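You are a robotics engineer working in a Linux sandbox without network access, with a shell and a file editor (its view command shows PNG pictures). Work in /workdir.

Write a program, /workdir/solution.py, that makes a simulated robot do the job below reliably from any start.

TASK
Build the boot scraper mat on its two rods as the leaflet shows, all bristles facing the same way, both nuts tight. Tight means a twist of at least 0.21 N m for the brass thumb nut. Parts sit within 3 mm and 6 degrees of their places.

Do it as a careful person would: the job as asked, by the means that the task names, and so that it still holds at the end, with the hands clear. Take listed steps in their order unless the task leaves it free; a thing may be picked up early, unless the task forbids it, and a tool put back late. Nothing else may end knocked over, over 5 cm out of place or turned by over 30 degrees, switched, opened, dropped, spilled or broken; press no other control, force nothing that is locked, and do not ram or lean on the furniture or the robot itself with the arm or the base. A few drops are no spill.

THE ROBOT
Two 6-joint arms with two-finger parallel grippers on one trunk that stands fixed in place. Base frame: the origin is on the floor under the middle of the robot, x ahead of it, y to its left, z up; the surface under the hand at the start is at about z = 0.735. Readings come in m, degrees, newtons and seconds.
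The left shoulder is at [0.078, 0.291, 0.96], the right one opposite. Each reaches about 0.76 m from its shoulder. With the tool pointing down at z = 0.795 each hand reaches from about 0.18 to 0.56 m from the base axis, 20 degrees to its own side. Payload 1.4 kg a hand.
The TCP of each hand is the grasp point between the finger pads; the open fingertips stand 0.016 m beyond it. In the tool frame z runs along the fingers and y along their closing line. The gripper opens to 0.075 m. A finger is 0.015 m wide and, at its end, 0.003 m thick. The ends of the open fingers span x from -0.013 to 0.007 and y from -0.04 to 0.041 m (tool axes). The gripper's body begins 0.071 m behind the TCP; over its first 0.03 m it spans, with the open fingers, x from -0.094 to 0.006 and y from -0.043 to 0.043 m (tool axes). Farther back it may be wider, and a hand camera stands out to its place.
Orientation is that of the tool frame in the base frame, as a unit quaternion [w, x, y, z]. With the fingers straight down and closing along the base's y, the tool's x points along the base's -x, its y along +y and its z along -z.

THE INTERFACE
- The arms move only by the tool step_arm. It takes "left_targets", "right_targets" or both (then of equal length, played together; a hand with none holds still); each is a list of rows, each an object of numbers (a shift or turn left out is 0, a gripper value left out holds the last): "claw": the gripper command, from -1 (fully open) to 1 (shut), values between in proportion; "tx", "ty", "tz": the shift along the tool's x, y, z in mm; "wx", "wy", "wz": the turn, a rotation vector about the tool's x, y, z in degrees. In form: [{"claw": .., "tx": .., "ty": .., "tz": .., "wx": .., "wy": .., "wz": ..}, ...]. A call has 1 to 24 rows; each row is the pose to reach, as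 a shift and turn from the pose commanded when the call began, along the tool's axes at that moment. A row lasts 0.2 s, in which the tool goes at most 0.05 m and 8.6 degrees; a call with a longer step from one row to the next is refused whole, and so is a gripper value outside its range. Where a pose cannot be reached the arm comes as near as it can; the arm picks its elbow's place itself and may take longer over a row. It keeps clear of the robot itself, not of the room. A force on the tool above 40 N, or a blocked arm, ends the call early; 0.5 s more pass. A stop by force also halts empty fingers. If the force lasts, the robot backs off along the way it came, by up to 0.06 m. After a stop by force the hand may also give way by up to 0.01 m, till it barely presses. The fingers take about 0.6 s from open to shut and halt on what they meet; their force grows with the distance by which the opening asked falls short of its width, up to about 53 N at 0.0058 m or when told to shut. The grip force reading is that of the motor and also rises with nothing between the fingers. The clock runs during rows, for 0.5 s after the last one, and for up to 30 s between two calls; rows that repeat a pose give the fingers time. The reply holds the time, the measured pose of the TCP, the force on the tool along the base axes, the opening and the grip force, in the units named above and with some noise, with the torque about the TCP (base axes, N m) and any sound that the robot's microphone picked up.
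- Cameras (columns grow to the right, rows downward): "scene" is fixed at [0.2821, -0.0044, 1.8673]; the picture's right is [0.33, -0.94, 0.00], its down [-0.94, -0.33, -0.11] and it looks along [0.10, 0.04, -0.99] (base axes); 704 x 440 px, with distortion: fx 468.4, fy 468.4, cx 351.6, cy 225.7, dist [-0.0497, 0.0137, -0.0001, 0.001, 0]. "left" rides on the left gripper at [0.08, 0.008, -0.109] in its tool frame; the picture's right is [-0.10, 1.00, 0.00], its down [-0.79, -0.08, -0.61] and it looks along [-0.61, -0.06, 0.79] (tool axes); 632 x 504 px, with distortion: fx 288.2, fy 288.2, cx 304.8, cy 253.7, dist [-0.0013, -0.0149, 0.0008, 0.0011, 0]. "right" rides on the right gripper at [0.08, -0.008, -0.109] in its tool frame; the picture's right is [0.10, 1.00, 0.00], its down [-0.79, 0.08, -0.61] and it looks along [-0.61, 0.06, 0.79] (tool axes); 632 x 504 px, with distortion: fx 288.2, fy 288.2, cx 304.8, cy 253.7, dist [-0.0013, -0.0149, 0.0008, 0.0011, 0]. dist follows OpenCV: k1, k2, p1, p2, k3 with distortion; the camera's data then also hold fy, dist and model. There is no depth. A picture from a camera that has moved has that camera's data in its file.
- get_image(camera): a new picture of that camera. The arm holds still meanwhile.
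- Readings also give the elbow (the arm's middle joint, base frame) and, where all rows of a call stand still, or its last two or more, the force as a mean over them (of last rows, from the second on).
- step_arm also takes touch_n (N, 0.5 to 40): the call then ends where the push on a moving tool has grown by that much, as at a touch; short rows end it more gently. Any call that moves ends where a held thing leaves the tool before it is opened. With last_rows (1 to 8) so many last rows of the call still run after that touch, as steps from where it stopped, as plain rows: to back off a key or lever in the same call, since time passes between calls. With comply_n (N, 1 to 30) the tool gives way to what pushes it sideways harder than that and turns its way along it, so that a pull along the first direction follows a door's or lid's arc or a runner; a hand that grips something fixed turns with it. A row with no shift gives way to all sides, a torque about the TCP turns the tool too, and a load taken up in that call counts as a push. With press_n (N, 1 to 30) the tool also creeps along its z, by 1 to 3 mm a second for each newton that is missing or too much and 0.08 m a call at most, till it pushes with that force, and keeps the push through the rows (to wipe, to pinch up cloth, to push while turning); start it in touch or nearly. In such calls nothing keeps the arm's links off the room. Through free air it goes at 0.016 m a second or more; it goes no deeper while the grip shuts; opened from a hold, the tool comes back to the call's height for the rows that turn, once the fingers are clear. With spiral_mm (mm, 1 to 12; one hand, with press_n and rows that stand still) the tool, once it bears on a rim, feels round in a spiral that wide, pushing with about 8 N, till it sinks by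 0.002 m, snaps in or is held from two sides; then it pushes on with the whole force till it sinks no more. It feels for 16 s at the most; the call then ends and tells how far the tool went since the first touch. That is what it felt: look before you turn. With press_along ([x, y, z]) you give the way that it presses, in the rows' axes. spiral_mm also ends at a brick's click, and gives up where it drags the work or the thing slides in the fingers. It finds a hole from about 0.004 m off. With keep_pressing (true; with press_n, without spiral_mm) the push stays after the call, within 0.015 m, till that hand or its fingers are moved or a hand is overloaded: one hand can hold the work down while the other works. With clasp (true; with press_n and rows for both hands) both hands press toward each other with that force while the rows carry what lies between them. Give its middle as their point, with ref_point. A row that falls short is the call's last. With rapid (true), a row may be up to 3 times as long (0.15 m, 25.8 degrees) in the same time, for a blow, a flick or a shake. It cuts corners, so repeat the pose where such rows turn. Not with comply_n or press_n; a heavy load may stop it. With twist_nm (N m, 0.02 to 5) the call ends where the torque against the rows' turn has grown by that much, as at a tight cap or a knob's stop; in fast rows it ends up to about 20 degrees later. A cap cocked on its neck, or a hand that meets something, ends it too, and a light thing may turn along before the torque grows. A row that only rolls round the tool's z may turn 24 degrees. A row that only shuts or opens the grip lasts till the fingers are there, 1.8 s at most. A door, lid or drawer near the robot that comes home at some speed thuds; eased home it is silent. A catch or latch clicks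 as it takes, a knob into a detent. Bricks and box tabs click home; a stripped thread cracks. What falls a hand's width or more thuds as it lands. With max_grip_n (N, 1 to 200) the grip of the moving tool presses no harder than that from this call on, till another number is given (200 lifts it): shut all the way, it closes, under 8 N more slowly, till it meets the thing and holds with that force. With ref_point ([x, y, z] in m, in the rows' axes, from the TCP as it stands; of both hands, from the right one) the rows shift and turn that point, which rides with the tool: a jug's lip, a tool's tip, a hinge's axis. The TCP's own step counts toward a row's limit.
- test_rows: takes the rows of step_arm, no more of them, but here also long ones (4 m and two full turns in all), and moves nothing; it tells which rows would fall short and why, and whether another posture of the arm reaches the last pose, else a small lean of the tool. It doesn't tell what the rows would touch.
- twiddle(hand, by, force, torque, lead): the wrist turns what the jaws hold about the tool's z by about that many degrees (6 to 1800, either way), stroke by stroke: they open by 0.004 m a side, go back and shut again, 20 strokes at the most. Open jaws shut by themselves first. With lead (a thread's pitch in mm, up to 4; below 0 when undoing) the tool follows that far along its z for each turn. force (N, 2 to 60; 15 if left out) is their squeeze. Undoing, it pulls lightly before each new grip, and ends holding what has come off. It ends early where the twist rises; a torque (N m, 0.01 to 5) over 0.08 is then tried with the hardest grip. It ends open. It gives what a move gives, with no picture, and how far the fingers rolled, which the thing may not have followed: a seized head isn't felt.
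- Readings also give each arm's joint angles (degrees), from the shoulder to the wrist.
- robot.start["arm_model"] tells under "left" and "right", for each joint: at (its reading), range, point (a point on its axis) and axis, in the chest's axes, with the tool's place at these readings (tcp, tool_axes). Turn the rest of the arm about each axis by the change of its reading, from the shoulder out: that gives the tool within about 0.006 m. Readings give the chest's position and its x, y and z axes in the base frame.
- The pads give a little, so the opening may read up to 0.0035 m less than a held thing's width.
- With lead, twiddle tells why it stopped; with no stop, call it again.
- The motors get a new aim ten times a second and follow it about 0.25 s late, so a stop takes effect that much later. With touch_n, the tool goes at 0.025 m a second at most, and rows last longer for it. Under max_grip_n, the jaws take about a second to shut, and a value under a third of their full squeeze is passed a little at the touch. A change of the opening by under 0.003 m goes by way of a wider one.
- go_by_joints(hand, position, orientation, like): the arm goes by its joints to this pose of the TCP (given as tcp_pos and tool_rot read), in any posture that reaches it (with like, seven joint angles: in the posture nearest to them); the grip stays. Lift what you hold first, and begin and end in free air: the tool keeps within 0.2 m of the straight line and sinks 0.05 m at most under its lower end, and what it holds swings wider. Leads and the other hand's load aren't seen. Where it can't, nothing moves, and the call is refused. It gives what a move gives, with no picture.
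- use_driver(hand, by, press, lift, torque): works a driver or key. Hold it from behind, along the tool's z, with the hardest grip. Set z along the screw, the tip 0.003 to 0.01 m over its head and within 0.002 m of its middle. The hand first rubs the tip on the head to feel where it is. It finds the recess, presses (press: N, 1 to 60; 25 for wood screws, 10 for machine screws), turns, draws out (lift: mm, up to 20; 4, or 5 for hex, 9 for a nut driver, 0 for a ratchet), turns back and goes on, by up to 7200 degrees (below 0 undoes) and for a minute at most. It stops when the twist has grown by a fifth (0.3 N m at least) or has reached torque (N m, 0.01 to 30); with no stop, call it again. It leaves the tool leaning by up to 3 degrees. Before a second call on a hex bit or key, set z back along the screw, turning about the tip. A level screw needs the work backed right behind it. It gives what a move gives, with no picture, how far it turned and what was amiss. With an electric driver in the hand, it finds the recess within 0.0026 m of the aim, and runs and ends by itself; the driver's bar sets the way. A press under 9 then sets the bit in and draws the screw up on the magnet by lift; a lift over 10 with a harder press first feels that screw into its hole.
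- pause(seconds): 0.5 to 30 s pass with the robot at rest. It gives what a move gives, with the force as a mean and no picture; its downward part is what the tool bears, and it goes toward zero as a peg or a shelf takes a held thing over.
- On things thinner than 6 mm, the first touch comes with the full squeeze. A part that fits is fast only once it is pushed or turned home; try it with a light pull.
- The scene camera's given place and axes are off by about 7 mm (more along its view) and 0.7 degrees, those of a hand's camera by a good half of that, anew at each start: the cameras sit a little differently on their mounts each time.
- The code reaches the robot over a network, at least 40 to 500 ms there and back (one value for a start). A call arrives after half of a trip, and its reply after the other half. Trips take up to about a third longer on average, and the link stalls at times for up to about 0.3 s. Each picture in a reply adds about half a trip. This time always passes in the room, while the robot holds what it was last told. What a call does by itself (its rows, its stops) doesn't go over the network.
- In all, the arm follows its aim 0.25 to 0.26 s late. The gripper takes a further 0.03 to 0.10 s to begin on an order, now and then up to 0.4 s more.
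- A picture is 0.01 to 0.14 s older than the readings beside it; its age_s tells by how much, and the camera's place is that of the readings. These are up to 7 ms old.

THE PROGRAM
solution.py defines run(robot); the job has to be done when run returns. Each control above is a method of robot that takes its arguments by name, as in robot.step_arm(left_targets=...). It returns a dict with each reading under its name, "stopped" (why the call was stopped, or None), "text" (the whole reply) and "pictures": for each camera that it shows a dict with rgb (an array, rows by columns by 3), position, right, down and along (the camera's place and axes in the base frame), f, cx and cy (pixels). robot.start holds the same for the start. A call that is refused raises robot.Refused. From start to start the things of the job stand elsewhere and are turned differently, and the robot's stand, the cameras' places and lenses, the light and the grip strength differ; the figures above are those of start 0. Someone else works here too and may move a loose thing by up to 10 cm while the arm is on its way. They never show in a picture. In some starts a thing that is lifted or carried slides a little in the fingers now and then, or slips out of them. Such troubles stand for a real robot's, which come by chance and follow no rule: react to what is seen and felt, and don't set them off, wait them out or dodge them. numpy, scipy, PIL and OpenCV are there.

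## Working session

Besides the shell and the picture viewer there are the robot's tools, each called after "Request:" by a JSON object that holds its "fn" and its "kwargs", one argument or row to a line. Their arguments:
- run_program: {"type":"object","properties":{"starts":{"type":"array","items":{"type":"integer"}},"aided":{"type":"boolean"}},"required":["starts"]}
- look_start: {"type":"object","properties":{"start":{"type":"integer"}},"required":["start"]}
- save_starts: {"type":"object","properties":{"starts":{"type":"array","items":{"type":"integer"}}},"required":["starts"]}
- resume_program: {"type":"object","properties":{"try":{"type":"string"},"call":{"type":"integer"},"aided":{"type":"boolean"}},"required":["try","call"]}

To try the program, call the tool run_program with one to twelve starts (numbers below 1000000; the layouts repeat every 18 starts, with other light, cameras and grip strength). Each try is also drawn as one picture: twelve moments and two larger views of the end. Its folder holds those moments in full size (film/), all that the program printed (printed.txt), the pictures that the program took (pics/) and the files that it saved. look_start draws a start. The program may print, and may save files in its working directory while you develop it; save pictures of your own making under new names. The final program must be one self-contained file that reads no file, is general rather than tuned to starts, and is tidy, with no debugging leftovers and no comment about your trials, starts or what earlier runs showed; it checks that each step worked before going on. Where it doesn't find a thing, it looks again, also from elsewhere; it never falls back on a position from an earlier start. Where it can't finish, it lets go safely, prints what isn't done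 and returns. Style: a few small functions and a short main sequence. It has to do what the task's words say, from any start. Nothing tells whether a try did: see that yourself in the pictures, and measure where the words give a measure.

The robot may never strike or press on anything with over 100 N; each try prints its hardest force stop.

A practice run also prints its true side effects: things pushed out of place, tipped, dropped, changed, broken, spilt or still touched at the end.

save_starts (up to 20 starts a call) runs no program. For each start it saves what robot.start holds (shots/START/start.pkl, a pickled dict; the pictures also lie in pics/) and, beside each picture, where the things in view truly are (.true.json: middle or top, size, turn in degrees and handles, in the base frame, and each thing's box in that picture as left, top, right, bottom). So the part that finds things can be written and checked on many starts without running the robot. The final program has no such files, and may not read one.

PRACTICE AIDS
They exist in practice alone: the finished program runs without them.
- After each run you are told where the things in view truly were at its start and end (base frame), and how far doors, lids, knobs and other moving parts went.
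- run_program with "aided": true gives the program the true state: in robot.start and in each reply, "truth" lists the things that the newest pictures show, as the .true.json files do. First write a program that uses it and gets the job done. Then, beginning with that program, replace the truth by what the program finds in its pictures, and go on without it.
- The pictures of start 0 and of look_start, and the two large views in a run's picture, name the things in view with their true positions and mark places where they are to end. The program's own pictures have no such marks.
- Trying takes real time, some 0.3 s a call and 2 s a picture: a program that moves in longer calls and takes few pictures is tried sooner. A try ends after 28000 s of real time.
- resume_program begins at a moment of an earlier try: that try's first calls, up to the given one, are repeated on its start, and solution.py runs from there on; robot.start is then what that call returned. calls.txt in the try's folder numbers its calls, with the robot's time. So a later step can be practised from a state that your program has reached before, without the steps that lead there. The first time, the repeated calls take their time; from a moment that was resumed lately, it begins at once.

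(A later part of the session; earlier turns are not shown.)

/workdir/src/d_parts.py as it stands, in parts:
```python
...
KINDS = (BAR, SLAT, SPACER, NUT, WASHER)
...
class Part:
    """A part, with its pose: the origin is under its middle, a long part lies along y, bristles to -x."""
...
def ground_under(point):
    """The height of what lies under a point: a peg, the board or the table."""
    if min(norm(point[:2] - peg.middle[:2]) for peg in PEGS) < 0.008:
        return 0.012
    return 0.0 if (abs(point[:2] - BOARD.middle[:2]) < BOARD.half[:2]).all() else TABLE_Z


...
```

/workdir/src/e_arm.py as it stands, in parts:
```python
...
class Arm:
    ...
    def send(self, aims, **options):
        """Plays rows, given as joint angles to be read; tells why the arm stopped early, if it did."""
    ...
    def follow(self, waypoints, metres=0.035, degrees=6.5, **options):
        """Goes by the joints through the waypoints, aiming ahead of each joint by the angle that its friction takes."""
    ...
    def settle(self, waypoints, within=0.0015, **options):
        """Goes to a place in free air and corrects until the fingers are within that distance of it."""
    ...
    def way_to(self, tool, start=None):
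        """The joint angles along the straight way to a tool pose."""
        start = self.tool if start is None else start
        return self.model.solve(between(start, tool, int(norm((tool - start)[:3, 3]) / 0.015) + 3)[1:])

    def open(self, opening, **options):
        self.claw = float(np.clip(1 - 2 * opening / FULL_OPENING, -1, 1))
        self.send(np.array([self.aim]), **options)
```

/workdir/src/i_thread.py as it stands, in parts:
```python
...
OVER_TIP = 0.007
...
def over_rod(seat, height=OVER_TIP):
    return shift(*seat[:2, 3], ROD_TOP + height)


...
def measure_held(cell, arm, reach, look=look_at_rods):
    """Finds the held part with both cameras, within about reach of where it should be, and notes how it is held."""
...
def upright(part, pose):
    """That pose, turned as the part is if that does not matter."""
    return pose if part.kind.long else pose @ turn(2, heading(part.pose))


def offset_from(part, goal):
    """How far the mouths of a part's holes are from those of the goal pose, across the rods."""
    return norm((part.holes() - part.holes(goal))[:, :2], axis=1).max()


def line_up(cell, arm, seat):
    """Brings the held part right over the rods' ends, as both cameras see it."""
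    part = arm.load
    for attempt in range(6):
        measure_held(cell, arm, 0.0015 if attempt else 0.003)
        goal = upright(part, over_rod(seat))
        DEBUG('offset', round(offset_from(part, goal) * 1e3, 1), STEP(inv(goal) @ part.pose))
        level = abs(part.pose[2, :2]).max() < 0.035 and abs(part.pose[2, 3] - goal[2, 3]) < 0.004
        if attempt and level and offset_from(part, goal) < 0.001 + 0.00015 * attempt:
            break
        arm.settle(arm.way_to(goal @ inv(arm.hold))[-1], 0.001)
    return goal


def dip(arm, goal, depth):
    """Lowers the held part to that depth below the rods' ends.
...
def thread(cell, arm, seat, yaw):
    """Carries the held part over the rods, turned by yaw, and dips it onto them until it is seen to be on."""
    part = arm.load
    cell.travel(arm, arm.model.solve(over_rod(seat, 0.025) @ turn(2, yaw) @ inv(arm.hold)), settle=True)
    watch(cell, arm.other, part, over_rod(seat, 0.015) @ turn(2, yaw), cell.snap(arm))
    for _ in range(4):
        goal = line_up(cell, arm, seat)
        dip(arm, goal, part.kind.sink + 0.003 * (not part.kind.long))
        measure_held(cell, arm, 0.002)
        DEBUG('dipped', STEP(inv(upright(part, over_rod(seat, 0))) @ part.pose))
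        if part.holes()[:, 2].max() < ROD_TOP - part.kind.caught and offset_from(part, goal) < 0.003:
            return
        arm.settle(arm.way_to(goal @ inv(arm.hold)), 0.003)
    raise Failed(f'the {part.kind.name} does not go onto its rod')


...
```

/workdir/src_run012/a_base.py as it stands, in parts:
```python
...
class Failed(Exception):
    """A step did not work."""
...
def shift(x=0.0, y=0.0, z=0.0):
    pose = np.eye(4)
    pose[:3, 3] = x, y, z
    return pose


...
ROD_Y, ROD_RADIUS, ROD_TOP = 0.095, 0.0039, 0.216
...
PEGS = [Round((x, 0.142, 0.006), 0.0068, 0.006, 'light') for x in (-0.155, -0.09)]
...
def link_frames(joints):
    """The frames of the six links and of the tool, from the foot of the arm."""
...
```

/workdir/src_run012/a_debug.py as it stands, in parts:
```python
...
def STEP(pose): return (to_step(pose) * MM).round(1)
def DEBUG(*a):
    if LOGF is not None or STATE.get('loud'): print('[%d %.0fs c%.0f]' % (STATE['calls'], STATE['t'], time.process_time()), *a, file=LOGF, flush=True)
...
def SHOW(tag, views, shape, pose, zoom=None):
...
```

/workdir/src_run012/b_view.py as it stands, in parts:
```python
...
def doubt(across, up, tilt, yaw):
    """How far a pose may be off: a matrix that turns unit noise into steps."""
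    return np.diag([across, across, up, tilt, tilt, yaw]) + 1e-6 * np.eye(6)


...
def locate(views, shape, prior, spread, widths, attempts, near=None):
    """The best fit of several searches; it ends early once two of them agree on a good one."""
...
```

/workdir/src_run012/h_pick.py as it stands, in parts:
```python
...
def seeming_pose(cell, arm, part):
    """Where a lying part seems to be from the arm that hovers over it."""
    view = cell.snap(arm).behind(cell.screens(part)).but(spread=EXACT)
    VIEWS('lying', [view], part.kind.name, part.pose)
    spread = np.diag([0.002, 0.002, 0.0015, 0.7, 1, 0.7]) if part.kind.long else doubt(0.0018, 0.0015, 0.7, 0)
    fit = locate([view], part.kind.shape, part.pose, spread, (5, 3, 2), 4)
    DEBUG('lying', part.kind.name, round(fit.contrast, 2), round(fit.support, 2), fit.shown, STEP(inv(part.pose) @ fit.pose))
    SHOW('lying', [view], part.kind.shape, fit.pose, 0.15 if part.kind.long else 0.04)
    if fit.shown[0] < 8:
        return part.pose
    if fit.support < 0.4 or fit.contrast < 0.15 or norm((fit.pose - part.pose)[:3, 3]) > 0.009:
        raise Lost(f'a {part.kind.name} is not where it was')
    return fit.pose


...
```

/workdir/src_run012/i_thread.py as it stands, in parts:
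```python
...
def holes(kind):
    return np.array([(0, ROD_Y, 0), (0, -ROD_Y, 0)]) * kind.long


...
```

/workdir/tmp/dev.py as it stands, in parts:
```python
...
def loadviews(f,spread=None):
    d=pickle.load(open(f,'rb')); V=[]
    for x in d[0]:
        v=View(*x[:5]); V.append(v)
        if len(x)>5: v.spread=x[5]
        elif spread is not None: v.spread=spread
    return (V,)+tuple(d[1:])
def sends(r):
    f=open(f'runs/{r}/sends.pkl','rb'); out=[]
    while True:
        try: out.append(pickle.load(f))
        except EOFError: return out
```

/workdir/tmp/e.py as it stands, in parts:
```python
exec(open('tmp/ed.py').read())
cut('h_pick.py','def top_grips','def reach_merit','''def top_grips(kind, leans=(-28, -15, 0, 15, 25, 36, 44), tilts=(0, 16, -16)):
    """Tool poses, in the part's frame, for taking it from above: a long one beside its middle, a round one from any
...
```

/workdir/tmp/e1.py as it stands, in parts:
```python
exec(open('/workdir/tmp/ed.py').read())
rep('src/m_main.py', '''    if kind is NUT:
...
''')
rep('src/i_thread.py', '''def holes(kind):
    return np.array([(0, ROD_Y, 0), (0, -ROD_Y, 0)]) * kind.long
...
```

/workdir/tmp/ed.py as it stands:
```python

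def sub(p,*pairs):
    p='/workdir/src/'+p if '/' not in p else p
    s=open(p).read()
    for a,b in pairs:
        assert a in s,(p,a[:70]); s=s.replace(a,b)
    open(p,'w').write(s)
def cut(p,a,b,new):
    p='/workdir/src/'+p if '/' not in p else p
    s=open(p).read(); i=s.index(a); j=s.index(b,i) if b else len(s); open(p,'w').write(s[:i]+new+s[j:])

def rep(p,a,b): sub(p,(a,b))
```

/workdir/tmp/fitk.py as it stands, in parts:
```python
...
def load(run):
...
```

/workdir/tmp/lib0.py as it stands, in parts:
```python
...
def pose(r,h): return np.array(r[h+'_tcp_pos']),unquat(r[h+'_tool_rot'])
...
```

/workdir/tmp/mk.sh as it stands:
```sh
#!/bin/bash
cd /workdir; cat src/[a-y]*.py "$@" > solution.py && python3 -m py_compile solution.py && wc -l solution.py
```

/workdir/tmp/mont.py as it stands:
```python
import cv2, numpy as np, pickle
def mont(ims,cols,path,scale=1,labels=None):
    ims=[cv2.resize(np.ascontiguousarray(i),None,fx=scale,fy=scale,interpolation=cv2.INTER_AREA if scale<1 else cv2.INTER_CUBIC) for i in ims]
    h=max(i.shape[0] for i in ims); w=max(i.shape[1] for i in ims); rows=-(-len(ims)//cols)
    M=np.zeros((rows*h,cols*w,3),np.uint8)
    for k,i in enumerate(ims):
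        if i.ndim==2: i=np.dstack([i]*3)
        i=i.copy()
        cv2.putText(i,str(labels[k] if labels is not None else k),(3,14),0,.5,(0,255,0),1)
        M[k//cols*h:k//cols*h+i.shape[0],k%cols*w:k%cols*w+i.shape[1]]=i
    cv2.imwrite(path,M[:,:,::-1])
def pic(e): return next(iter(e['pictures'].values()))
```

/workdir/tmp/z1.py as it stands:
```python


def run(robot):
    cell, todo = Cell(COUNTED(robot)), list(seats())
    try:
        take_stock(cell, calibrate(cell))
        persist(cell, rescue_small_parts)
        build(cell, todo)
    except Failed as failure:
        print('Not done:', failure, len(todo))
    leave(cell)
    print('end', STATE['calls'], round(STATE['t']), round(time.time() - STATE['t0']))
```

```bash
cd /workdir && cat > tmp/t20.py <<'EOF'
from dev import *
import io,contextlib
sys.argv=['x','012']
with contextlib.redirect_stdout(io.StringIO()): exec(open('/workdir/tmp/dips.py').read())
S={}
for r in rows:
    if r[2] not in ('spacer','washer'): continue
    run=r[0].split('/')[1]
    if run not in S: S[run]=sends(run)
    L=[s for s in S[run] if s[0]<r[1]]
    d=L[-1]; prev=[s for s in L[:-1] if s[1]==d[1]][-1]
    batch,read0,aim0=d[2],prev[3],prev[2][-1]
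    # where would the tool go if the other joints followed their aims' change in the first phase
    k=3
    T0=link_frames(read0)[-1]; q=read0+(batch[k]-aim0)*[1,0,1,1,1,1]; dp=(link_frames(q)[-1]-T0)[:3,3]*1e3
    print(run[-2:],r[1],r[2][:2],'OK ' if r[6] else 'BAD',len(batch),'aim0-read',(aim0-read0).round(1),'row3-read',(batch[k]-read0).round(1),'last-read',(batch[-1]-read0).round(1)[1:4],'dp',dp.round(1))
EOF
python3 tmp/t20.py | sed 's/  */ /g' | sort -k4,4 -s | cut -c1-170
```

```text
18 331 sp BAD 10 aim0-read [ 0.2 0.1 -0. -1.2 -0.4 -0. ] row3-read [ 0. 1.7 0.1 -0.4 -0. -0. ] last-read [-0.2 5.5 -6.8] dp [-2.9 -1.7 -2.7]
18 347 sp BAD 8 aim0-read [-0. -0.1 -0.3 -0.7 -0.2 -0.3] row3-read [ 0. 1.7 0.2 -0.8 -0.2 -0.1] last-read [ 0.1 4.9 -6.3] dp [-1.5 -0.2 -2.9]
18 357 sp BAD 8 aim0-read [-0.3 -0.1 0. -0.5 -0.2 0.2] row3-read [ 0. 1.8 0.2 -0.8 -0.2 -0.1] last-read [ 0.3 4.8 -6.1] dp [-0.5 2.1 -0.4]
18 371 sp BAD 8 aim0-read [-0.2 -0.8 -0.2 -1. 0.1 -0. ] row3-read [-0. 1.5 0.2 -0.9 -0.2 -0.1] last-read [ 0.1 4.7 -5.9] dp [-2.2 -0.5 -3.3]
18 641 sp BAD 7 aim0-read [-0.4 -1. 0.7 -0.6 -0.1 -0.4] row3-read [-0.2 0.2 1.8 -1.5 -0.1 -0.2] last-read [-0.3 4.8 -5.1] dp [ 0.3 1.9 -4.9]
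18 664 sp BAD 8 aim0-read [-0.3 -1.3 0.9 -0.4 -0.1 0. ] row3-read [-0.3 0.8 0.5 -0.1 0.2 -0.1] last-read [-0.7 5.2 -5.3] dp [0.9 0.9 1.9]
18 686 sp BAD 7 aim0-read [-0.6 -1. 0.5 0.1 0.8 -0.5] row3-read [-0.1 0.2 1.8 -1.3 -0.3 -0.3] last-read [-0.4 4.5 -4.3] dp [ 0.5 0.8 -5.4]
18 973 wa BAD 8 aim0-read [-0.1 -1.2 0.9 -1.3 -0.4 -0.1] row3-read [-0. 1.2 0.3 -0.7 -0.2 -0. ] last-read [-0.6 4.1 -5. ] dp [-0.3 1.4 2.5]
22 689 wa BAD 9 aim0-read [-0.4 -1.3 1.1 -0.7 0.4 -0.2] row3-read [-0.1 0.9 0.5 -0.2 0.1 -0.1] last-read [-2.4 6.9 -5.7] dp [0.8 0.8 2.9]
27 439 sp BAD 8 aim0-read [-0.2 -0.5 -1. 0.9 -0. -0.4] row3-read [-0.1 1.6 -0.5 0.4 0. -0.1] last-read [-0.2 4.6 -4.8] dp [-1. 1.4 -2.6]
27 467 sp BAD 8 aim0-read [-0.4 -1.3 0.4 -0.3 0.1 -0.4] row3-read [-0.1 1. -0.5 0.5 0.1 -0.1] last-read [-1. 4.9 -5.2] dp [-0.4 3. 4.4]
27 565 sp BAD 10 aim0-read [ 0.1 -1.2 -0.6 0.1 -0.1 -0. ] row3-read [ 0. 0.8 -0.1 0.2 -0.1 -0. ] last-read [-2. 7. -6.1] dp [-0.9 -1.8 -3.5]
27 757 wa BAD 5 aim0-read [ 0.1 -1.1 -0.4 0.7 -0. -0.2] row3-read [-0.1 -0.5 1.6 -1.4 0.5 0.2] last-read [-0.8 2.9 -2.6] dp [ 1.3 0.5 -8. ]
27 766 wa BAD 8 aim0-read [ 0. -1. 0.2 -0.2 -0.4 -0.4] row3-read [ 0. 0.9 -0.3 0.3 -0.1 -0.1] last-read [-1.6 5.1 -4.6] dp [-0.9 0.7 2.6]
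27 782 wa BAD 8 aim0-read [-0. -0.3 -0.8 0.6 0. -0.4] row3-read [ 0. 1.2 -0.4 0.4 -0.1 -0.1] last-read [-1.2 4.7 -4.2] dp [-0.7 0.1 -2.3]
27 813 wa BAD 10 aim0-read [-0. -0.9 -0.7 -0.1 -0.3 -0.5] row3-read [ 0.1 0.8 -0.3 0.3 -0. -0.2] last-read [-1.5 5. -4.2] dp [-3.3 0.2 -3.6]
27 881 wa BAD 8 aim0-read [ 0.1 -1.2 -0.7 -0. 0.3 -0.3] row3-read [ 0. 1. -0.1 0.2 -0. -0.1] last-read [-0.9 3.9 -4.1] dp [-2.2 -2. -3.9]
27 890 wa BAD 8 aim0-read [ 0.2 -1. -0.7 0.7 -0.3 -0.1] row3-read [ 0. 1.1 -0.2 0.3 0. -0.1] last-read [-0.7 3.5 -3.6] dp [-0.1 -1.4 -2.5]
27 899 wa BAD 8 aim0-read [-0.2 -0.7 0.2 0.6 0.4 -0. ] row3-read [ 0. 1.1 -0.2 0.3 0. -0.1] last-read [-0.8 3.8 -4.2] dp [2.3 1.4 3.7]
35 303 sp BAD 8 aim0-read [-0.1 0.5 -0.8 -0.3 -0.1 0.3] row3-read [-0. 1.6 -0.2 -0. -0.1 0. ] last-read [ 0.3 3.7 -3.8] dp [-2.5 2. -4.5]
35 320 sp BAD 8 aim0-read [-0.5 -0.1 -0.2 -0.2 -0.5 0.1] row3-read [-0.1 1.8 -0.4 0. -0.2 0. ] last-read [-0.3 5.2 -5.3] dp [1.3 3.5 1.2]
35 664 sp BAD 10 aim0-read [ 0.1 -1.3 0.9 -1.1 -0.4 -0.2] row3-read [-0.1 0.5 0.5 -0.9 -0. -0.2] last-read [-2.3 7.9 -7.9] dp [ 0.4 -0.6 1.8]
35 675 sp BAD 10 aim0-read [-0.2 -1.1 0.8 -1.1 -0.1 -0.3] row3-read [-0.1 0.7 0.5 -0.9 -0. -0.2] last-read [-2.3 7.8 -7.5] dp [-0.2 1.3 1.4]
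35 692 sp BAD 10 aim0-read [-0.1 -0.9 0.2 -1.1 -0.1 -0.5] row3-read [-0.1 0.5 0.5 -1.1 -0. -0.3] last-read [-2.1 7.4 -7.7] dp [-1.1 0.5 -2. ]
35 706 sp BAD 8 aim0-read [-0.2 -0.7 1.1 -1.8 0.2 0. ] row3-read [-0.1 0.7 0.5 -1.1 -0. -0.2] last-read [-1.5 6.5 -6.8] dp [-0.5 -0.2 2.7]
18 171 sp OK 8 aim0-read [-0.2 -0.5 -0.6 0.4 -0.1 0.2] row3-read [-0. 1.5 -0. 0.1 0.1 0. ] last-read [-0.2 5.1 -5.6] dp [ 0.1 2.5 -3.1]
18 199 sp OK 10 aim0-read [-0. 0.2 -0.7 -0.3 0.1 0.4] row3-read [-0. 1.8 -0.1 0.1 0. 0. ] last-read [-0.2 5.6 -6.5] dp [-3.4 -2.1 -5.1]
18 297 sp OK 8 aim0-read [-0.5 -0.9 0.4 0.2 0.4 -0.4] row3-read [-0.1 1.3 0.2 0.1 0.1 -0.1] last-read [-0.1 4.6 -4.6] dp [2.1 1.4 1.7]
18 401 sp OK 8 aim0-read [-0. -0.7 0.7 -1.4 -0.1 -0.2] row3-read [ 0. 1.5 0.2 -0.8 -0.1 0. ] last-read [-0.1 4.9 -6.3] dp [-0.1 0.5 2.3]
18 515 sp OK 9 aim0-read [ 0. 0.4 0.6 -0.2 -0.1 -0.5] row3-read [-0.1 1.5 0.1 0.1 0. -0.1] last-read [ 0.1 4.9 -5. ] dp [ 0.8 -0.1 2.4]
18 557 sp OK 8 aim0-read [ 0.2 -0.4 0.6 -1.2 -0.7 0.1] row3-read [-0. 1.7 0.1 -0.5 -0.1 -0. ] last-read [ 0. 5. -6.2] dp [-0.2 -0. 2.1]
18 698 sp OK 8 aim0-read [-0.6 -1.1 0.7 -0. 0.7 0.1] row3-read [-0.4 0.9 0.4 0.1 0.2 -0.2] last-read [-0.6 5.1 -5.1] dp [1. 0.2 1.8]
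18 746 sp OK 8 aim0-read [ 0. -0.4 0.4 -1. -0.8 -0.2] row3-read [ 0. 1.8 0.2 -0.6 -0.2 -0. ] last-read [ 0.7 3.8 -4.4] dp [-1.1 1.3 0.5]
18 888 wa OK 8 aim0-read [-0.3 -0.7 0.4 0.5 0.4 -0.4] row3-read [-0.2 -0.1 2. -2. 0.2 -0.1] last-read [-0.9 4.9 -5.4] dp [ 2.3 -0.6 -5.5]
18 984 wa OK 8 aim0-read [-0.2 -0.2 0.9 -1.4 -0.2 -0.3] row3-read [-0. 1.4 0.4 -0.8 -0.2 -0. ] last-read [-0.9 5.2 -6.2] dp [-0.5 0.9 2. ]
22 134 sp OK 8 aim0-read [ 0. 0.7 -1. 0.5 0. 0.1] row3-read [-0.1 1.7 -0.2 0.1 0.1 -0. ] last-read [-0. 4.8 -5.1] dp [-0.6 -1.6 -4.4]
22 159 sp OK 8 aim0-read [-0.1 0.3 0.6 -0.7 0.4 0.3] row3-read [ 0. 1.9 -0. 0.1 0. -0. ] last-read [ 0.1 5.3 -6.2] dp [-0.2 -0.2 2.5]
22 235 sp OK 8 aim0-read [-0.3 0.7 -0.4 -0.2 0.4 -0.2] row3-read [-0.1 1.9 -0.3 0.2 0.1 -0. ] last-read [ 0.1 4.7 -4.9] dp [-2.3 -0.3 -1.7]
22 263 sp OK 8 aim0-read [-0.1 -0.3 -0.7 0.3 0.3 -0. ] row3-read [ 0. 1.7 -0.1 0.1 -0. 0. ] last-read [ 1.9 2.7 -2.9] dp [-1.6 -0.5 -3.4]
22 378 sp OK 8 aim0-read [-0.4 0.5 -0.4 0.3 0.8 -0.4] row3-read [-0.2 1.8 0. 0. 0.2 -0.1] last-read [-0.1 5.3 -5.4] dp [ 0.2 1.1 -2.2]
22 412 sp OK 8 aim0-read [-0.2 0.8 -0.8 -0. -0.3 0.4] row3-read [-0.1 2.1 -0.1 0. 0.1 0. ] last-read [ 0.5 4.5 -5. ] dp [-3.6 0.6 -4.6]
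22 492 sp OK 10 aim0-read [-0.3 -1.1 0.3 -0.2 -0.1 -0.1] row3-read [-0.1 1.2 0.2 -0.1 0. -0.1] last-read [-2.6 8.7 -7.4] dp [1. 2. 0.2]
22 539 sp OK 8 aim0-read [-0. -0.5 -0.5 0.1 -0. -0.1] row3-read [ 0. 1.9 -0.2 0.1 0. 0.1] last-read [-0.4 5.3 -5.3] dp [-1. 0.6 -1.5]
22 722 wa OK 7 aim0-read [-0.2 0. 0.9 -0.5 0.2 0.3] row3-read [-0.1 1.2 0.7 -0.3 0. -0. ] last-read [-1.2 5.6 -4.7] dp [0.3 0.4 1. ]
22 784 wa OK 7 aim0-read [-0.4 0.6 -0.7 -0.3 0.5 -0.3] row3-read [-0.1 1.9 -0.1 0.1 0.1 -0. ] last-read [-0.1 3.9 -4.1] dp [-4.3 -0.1 -3.8]
27 115 sp OK 8 aim0-read [ 0.1 0.4 -0. -0.1 0.2 0.2] row3-read [ 0. 1.4 -0.2 0.1 -0.1 0. ] last-read [-0.8 5.8 -5.1] dp [ 1. -1.7 0.4]
27 145 sp OK 8 aim0-read [ 0.2 0.5 -0.4 0.2 0.3 0.2] row3-read [0. 1.8 0. 0.1 0. 0. ] last-read [ 0.4 4.4 -4.8] dp [ 0.3 -2.9 -2.1]
27 255 sp OK 9 aim0-read [ 0.2 -0.8 -1.1 0.8 -0.1 -0.1] row3-read [ 0.1 -0.4 1.7 -1.5 -0.6 -0.4] last-read [-1.8 6.5 -5.7] dp [ 1.5 -1.7 -13.3]
27 305 sp OK 7 aim0-read [ 0.1 -1.2 -1. 0.7 -0.1 -0.1] row3-read [-0.2 -0.1 1. -1.1 0.4 -0.2] last-read [-0.6 4. -4.3] dp [-1.2 -1. -9.2]
27 398 sp OK 9 aim0-read [-0.1 -0.9 -0.4 0.1 0.3 -0.1] row3-read [-0.2 -0.4 1.9 -1.7 0.6 0.3] last-read [-2. 7. -6.1] dp [ 0. -0.3 -11.5]
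27 476 sp OK 8 aim0-read [-0. -0.2 0.2 0.5 0.5 -0. ] row3-read [-0.1 1.2 -0.4 0.5 0.1 -0.1] last-read [-0.3 4.1 -4.6] dp [ 2.9 -0.5 4.7]
27 580 sp OK 8 aim0-read [ 0.3 -0.6 -0.3 0.1 0.1 -0.2] row3-read [ 0.1 0.9 -0.3 0.3 -0.2 -0.1] last-read [-1.7 6.1 -5.2] dp [ 0.8 -2.2 -0.8]
27 611 sp OK 8 aim0-read [-0.2 -0.5 -0.6 0.4 0.2 -0.5] row3-read [-0. 1.4 -0.1 0.2 -0. -0.1] last-read [-0.2 4.6 -5. ] dp [-1.1 0.6 -2.7]
27 843 wa OK 9 aim0-read [ 0.2 0.3 -0.9 0.7 -0.1 -0.4] row3-read [ 0. 1.2 -0.3 0.3 0. -0.1] last-read [-2.1 7.3 -5.8] dp [ 0.7 -1.4 -3.2]
27 913 wa OK 9 aim0-read [-0.3 -0.1 -0.5 0.4 0.1 -0.1] row3-read [-0.1 1.3 -0.5 0.6 0. -0.1] last-read [-1. 4.7 -4.7] dp [-0.9 1.4 -0.1]
35 154 sp OK 9 aim0-read [-0.1 1. -0.7 -0. -0.8 0.3] row3-read [-0. 1.9 -0.2 -0.1 -0.2 0.1] last-read [ 0.6 4.6 -4.9] dp [-0.5 2.7 -3.2]
35 223 sp OK 8 aim0-read [-0.2 -1.2 1.2 -1.2 0.4 0.2] row3-read [-0.1 0.8 0.6 -0.6 0.1 0.1] last-read [-1.1 5.8 -5.3] dp [-0.6 0.2 2.3]
35 330 sp OK 9 aim0-read [-0.3 0.9 -0.2 -0.3 -0.2 0. ] row3-read [-0.1 1.8 -0.5 0. -0.2 0. ] last-read [ 0. 5.1 -5.4] dp [0.1 1.4 0.9]
35 364 sp OK 10 aim0-read [-0.2 -0.7 1.5 -1.4 0.5 0.1] row3-read [-0. 1.4 0.7 -0.7 0.1 0.1] last-read [-1.8 8.7 -8. ] dp [-0.6 0.6 3.4]
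35 472 sp OK 9 aim0-read [-0.3 0.7 -0.2 -0.9 0.2 -0.1] row3-read [-0.1 1.9 -0.3 -0. -0.2 0. ] last-read [-0.4 6.2 -5.9] dp [-2.3 2.3 -1.2]
35 507 sp OK 9 aim0-read [ 0.1 -1.8 2. -1.6 0. 0.3] row3-read [ 0. -1. 3.1 -2.7 0.2 0.2] last-read [-2.5 8.1 -7.2] dp [ 0.6 -0.1 -5. ]
35 593 sp OK 11 aim0-read [-0.1 -1.5 2.9 -2.8 0.4 -0.3] row3-read [-0. 0.6 1.7 -1.7 -0.1 -0.2] last-read [-1.7 8.2 -7.7] dp [-0.2 0. 5.9]
35 727 sp OK 7 aim0-read [-0.3 -1.4 1.2 -1.4 0.4 -0.1] row3-read [-0.3 -0.6 2.4 -2.4 0.6 0.2] last-read [-1.6 6.3 -5.9] dp [-0.2 0.6 -5.6]
35 894 wa OK 7 aim0-read [-0.1 -0.5 1.7 -1.2 -0.1 -0.5] row3-read [ 0. 0.7 1.4 -1.4 -0.2 -0.2] last-read [-1.2 5.7 -5.4] dp [1.9 0.6 2. ]
35 969 wa OK 7 aim0-read [ 0.1 -1.5 0.9 -1.2 -0.4 0.1] row3-read [-0. 0.4 0.4 -0.6 -0. -0.1] last-read [-1.2 4. -4.2] dp [ 0. -0.6 2.3]
```

```bash
cd /workdir && cat > tmp/e2.py <<'EOF'
exec(open('/workdir/tmp/ed.py').read())
cut('h_pick.py', '''    spread = np.diag([0.002, 0.002, 0.0015, 0.7''', '''    DEBUG('lying\'''', '''    shape = part.kind.shape + [PEGS[0]._replace(middle=(0, 0, -0.006))] * (ground_under(part.pose[:3, 3]) > 0)
    spread = np.diag([0.002, 0.002, 0.0015, 0.7, 1, 0.7]) if part.kind.long else doubt(0.0018, 0.0015, 0.7, 0)
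    fit = locate([view], shape, part.pose, spread, (5, 3, 2), 4)
    if fit.support < 0.65:
        fit = max(fit, locate([view], shape, part.pose, spread @ doubt(2, 1.5, 1, 1), (8, 5, 3, 2), 6), key=lambda fit: fit.merit)
''')
rep('h_pick.py', "SHOW('lying', [view], part.kind.shape,", "SHOW('lying', [view], shape,")
rep('h_pick.py', "norm((fit.pose - part.pose)[:3, 3]) > 0.009", "norm((fit.pose - part.pose)[:3, 3]) > 0.011")
cut('i_thread.py', '''    radius = norm((inv(arm.model.stand)''', '''

def thread(''', '''    radius = norm((inv(arm.model.stand) @ arm.load.pose)[:2, 3]) - 0.02
    entered = arm.read[1] + np.degrees((arm.load.pose[2, 3] - ROD_TOP + 0.005) / radius)
    for _ in range(3):
        if arm.read[1] < entered - 0.12:
            arm.send(arm.aim + np.outer(np.linspace(0.25, 1, 4), [0, entered + 0.25 - arm.read[1], 0, 0, 0, 0]))
    DEBUG('entered', STEP(inv(goal) @ arm.load.pose))
    if arm.load.pose[2, 3] > ROD_TOP - depth + 0.002:
        arm.follow(arm.way_to(shift(z=-OVER_TIP - depth) @ goal @ inv(arm.hold))[-1], metres=0.003)
''')
rep('i_thread.py', '''def line_up(cell, arm, seat):
    """Brings the held part right over the rods' ends, as both cameras see it."""''', '''def line_up(cell, arm, over):
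    """Brings the held part to a pose over the rods' ends, as both cameras see it."""''')
rep('i_thread.py', "goal = upright(part, over_rod(seat))\n", "goal = upright(part, over)\n")
cut('i_thread.py', '''    for _ in range(4):
        goal = line_up''', '''    raise Failed(f'the {part.kind.name} does not go onto''', '''    aside = np.zeros(2)
    for _ in range(4):
        goal = line_up(cell, arm, shift(*aside) @ over_rod(seat))
        dip(arm, goal, part.kind.sink + 0.003 * (not part.kind.long))
        measure_held(cell, arm, 0.002)
        DEBUG('dipped', STEP(inv(upright(part, over_rod(seat, 0))) @ part.pose))
        if part.holes()[:, 2].max() < ROD_TOP - part.kind.caught and offset_from(part, upright(part, seat)) < 0.003:
            return
        aside = 0.6 * aside - np.clip(0.4 * (part.pose - seat)[:2, 3], -0.001, 0.001)
        arm.settle(arm.way_to(goal @ inv(arm.hold)), 0.003)
''')
rep('i_thread.py', '''and dips it onto them until it is seen to be on."""''', '''and dips it onto them until it is seen to be on.

    After a miss it aims a little away from the side to which the part slid off."""''')
EOF
python3 tmp/e2.py && cat > tmp/t21.py <<'EOF'
from dev import *
import dev,re
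out=[]
dev.DEBUG=lambda *a: out.append(a)
for f in sorted(glob.glob('runs/01[23]_*/w*_lying.pkl'),key=lambda f:(f.split('/')[1],int(re.findall(r'w(\d+)_',f)[0]))):
    (v,),name,pose=loadviews(f)
    part=Part(next(k for k in KINDS if k.name==name),pose)
    class C:
        def snap(s,a): return v
        def screens(s,p): return []
    n=int(re.findall(r'w(\d+)_',f)[0])
    old=[l for l in open(f.rsplit('/',1)[0]+'/debug.txt') if l.startswith('[%d '%n) and ' lying ' in l][0].split('lying')[1].strip()
    try: seeming_pose(C(),None,part); r=''
    except Lost: r='LOST'
    a=out[-1]; o=np.array(re.findall(r'\[([^\]]*)\]',old)[1].split(),float)
    if r or name=='washer' or norm((a[5]-o)[:3])>1 or a[3]<0.6: print(f[5:16],n,old[:70],'->',a[2],a[3],a[5][:3],r)
EOF
OMP_NUM_THREADS=1 python3 tmp/t21.py | sed 's/  */ /g'
```

```text
012_start18 124 spacer 0.0 0.04 [66.] [-0.3 0. -0.2 0. 0. 0. ] -> 0.0 0.04 [-0.3 0. -0.2] LOST
012_start18 272 spacer 0.41 0.45 [66.] [ 0. -0.5 -0.5 -0. 0. 0. ] -> 0.42 0.46 [-0.1 -1. -0.7] 
012_start18 866 washer 0.88 0.78 [48.] [-0.6 -1.5 -0.7 0.2 0.2 -0. ] -> 0.69 0.83 [-0.4 -1.8 -0.9] 
012_start18 902 washer 0.4 0.37 [48.] [-1.1 -1.2 -0.8 0. -0. -0. ] -> 0.6 0.82 [1.1 1.5 1.9] 
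012_start18 936 washer 0.54 0.76 [48.] [ 1.5 0.5 1.2 -0.2 0.2 0. ] -> 0.58 0.76 [1.1 0.2 1.4] 
012_start18 1459 nut 0.0 0.1 [66.] [ 0. 0.3 -0.3 0. 0. 0. ] -> 0.0 0.1 [ 0. 0.3 -0.3] LOST
012_start22 274 bristle bar -0.0 0.23 [60.8] [ 2. 0.7 0. -0.2 0.2 0.4] -> 0.73 0.56 [26.3 4. 1.9] LOST
012_start22 348 spacer 0.43 0.47 [66.] [ 1.4 -0.9 -0.4 -0.1 0. 0. ] -> 0.43 0.49 [ 1.4 -1. -0.5] 
012_start22 661 washer 0.85 0.76 [48.] [-0.3 -0.7 -0.5 -0. 0.2 -0. ] -> 0.68 0.8 [-0.5 -0.6 -0.4] 
012_start22 733 washer 0.48 0.37 [48.] [-1.1 -0.3 -0.7 0.1 0. 0. ] -> 0.7 0.85 [0.9 2.2 2.6] 
012_start22 766 washer 0.84 0.82 [48.] [ 2.2 3. 1.6 0.2 0.1 -0. ] -> 0.72 0.84 [2.3 3. 1.7] 
012_start27 734 washer 0.63 0.76 [48.] [-1.3 -0.1 -0.9 0. -0.1 0. ] -> 0.59 0.79 [-1.4 -0.5 -0.7] 
012_start27 854 washer 0.8 0.78 [48.] [-0.2 0.5 0.1 -0. -0.1 0. ] -> 0.65 0.81 [-0.3 0.9 -0.1] 
012_start27 1149 nut 0.0 0.0 [61.6] [ 0. 0. 0. 0. 0. -0.] -> 0.0 0.0 [0. 0. 0.] LOST
012_start35 167 spacer 0.0 0.01 [66.] [-0. 0.2 0.3 0. 0. -0. ] -> 0.0 0.01 [-0. 0.2 0.3] LOST
012_start35 862 washer 0.86 0.76 [48.] [-0.1 -1.4 -1.1 0.2 0.3 -0. ] -> 0.64 0.76 [-0.2 -1.3 -1. ] 
012_start35 908 washer 0.41 0.27 [48.] [-0.4 -1.6 -3.1 -0.2 0.1 -0. ] -> 0.56 0.92 [-0.2 2.8 3.6] 
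012_start35 943 washer 0.54 0.88 [48.] [ 0.9 2.6 2.4 -0.1 0.2 -0. ] -> 0.51 0.86 [0.7 2.3 2.6] 
013_start27 1132 nut 0.0 0.0 [67.] [ 0. 0. -0. 0. 0. 0.] -> 0.0 0.0 [ 0. 0. -0.] LOST
```

```bash
cd /workdir && NUTS=1 OMP_NUM_THREADS=1 python3 tmp/t14.py 12 17 && tmp/mk.sh tmp/z1.py && python3 -m pyflakes solution.py 2>/dev/null | head; df -h /workdir | tail -1; du -sh runs
```

```text
12 [ 0.43 -0.14] t209 n92 | Lnu8 d-3 sl120| Rnu8 d-3 sr120|
17 [0.58 0.02] t203 n90 | Lnu8 d-3 sl112| Rnu8 d-3 sr105|
1876 solution.py
/dev/vda        252G  4.9G   77G   6% /
3.3G	runs
```

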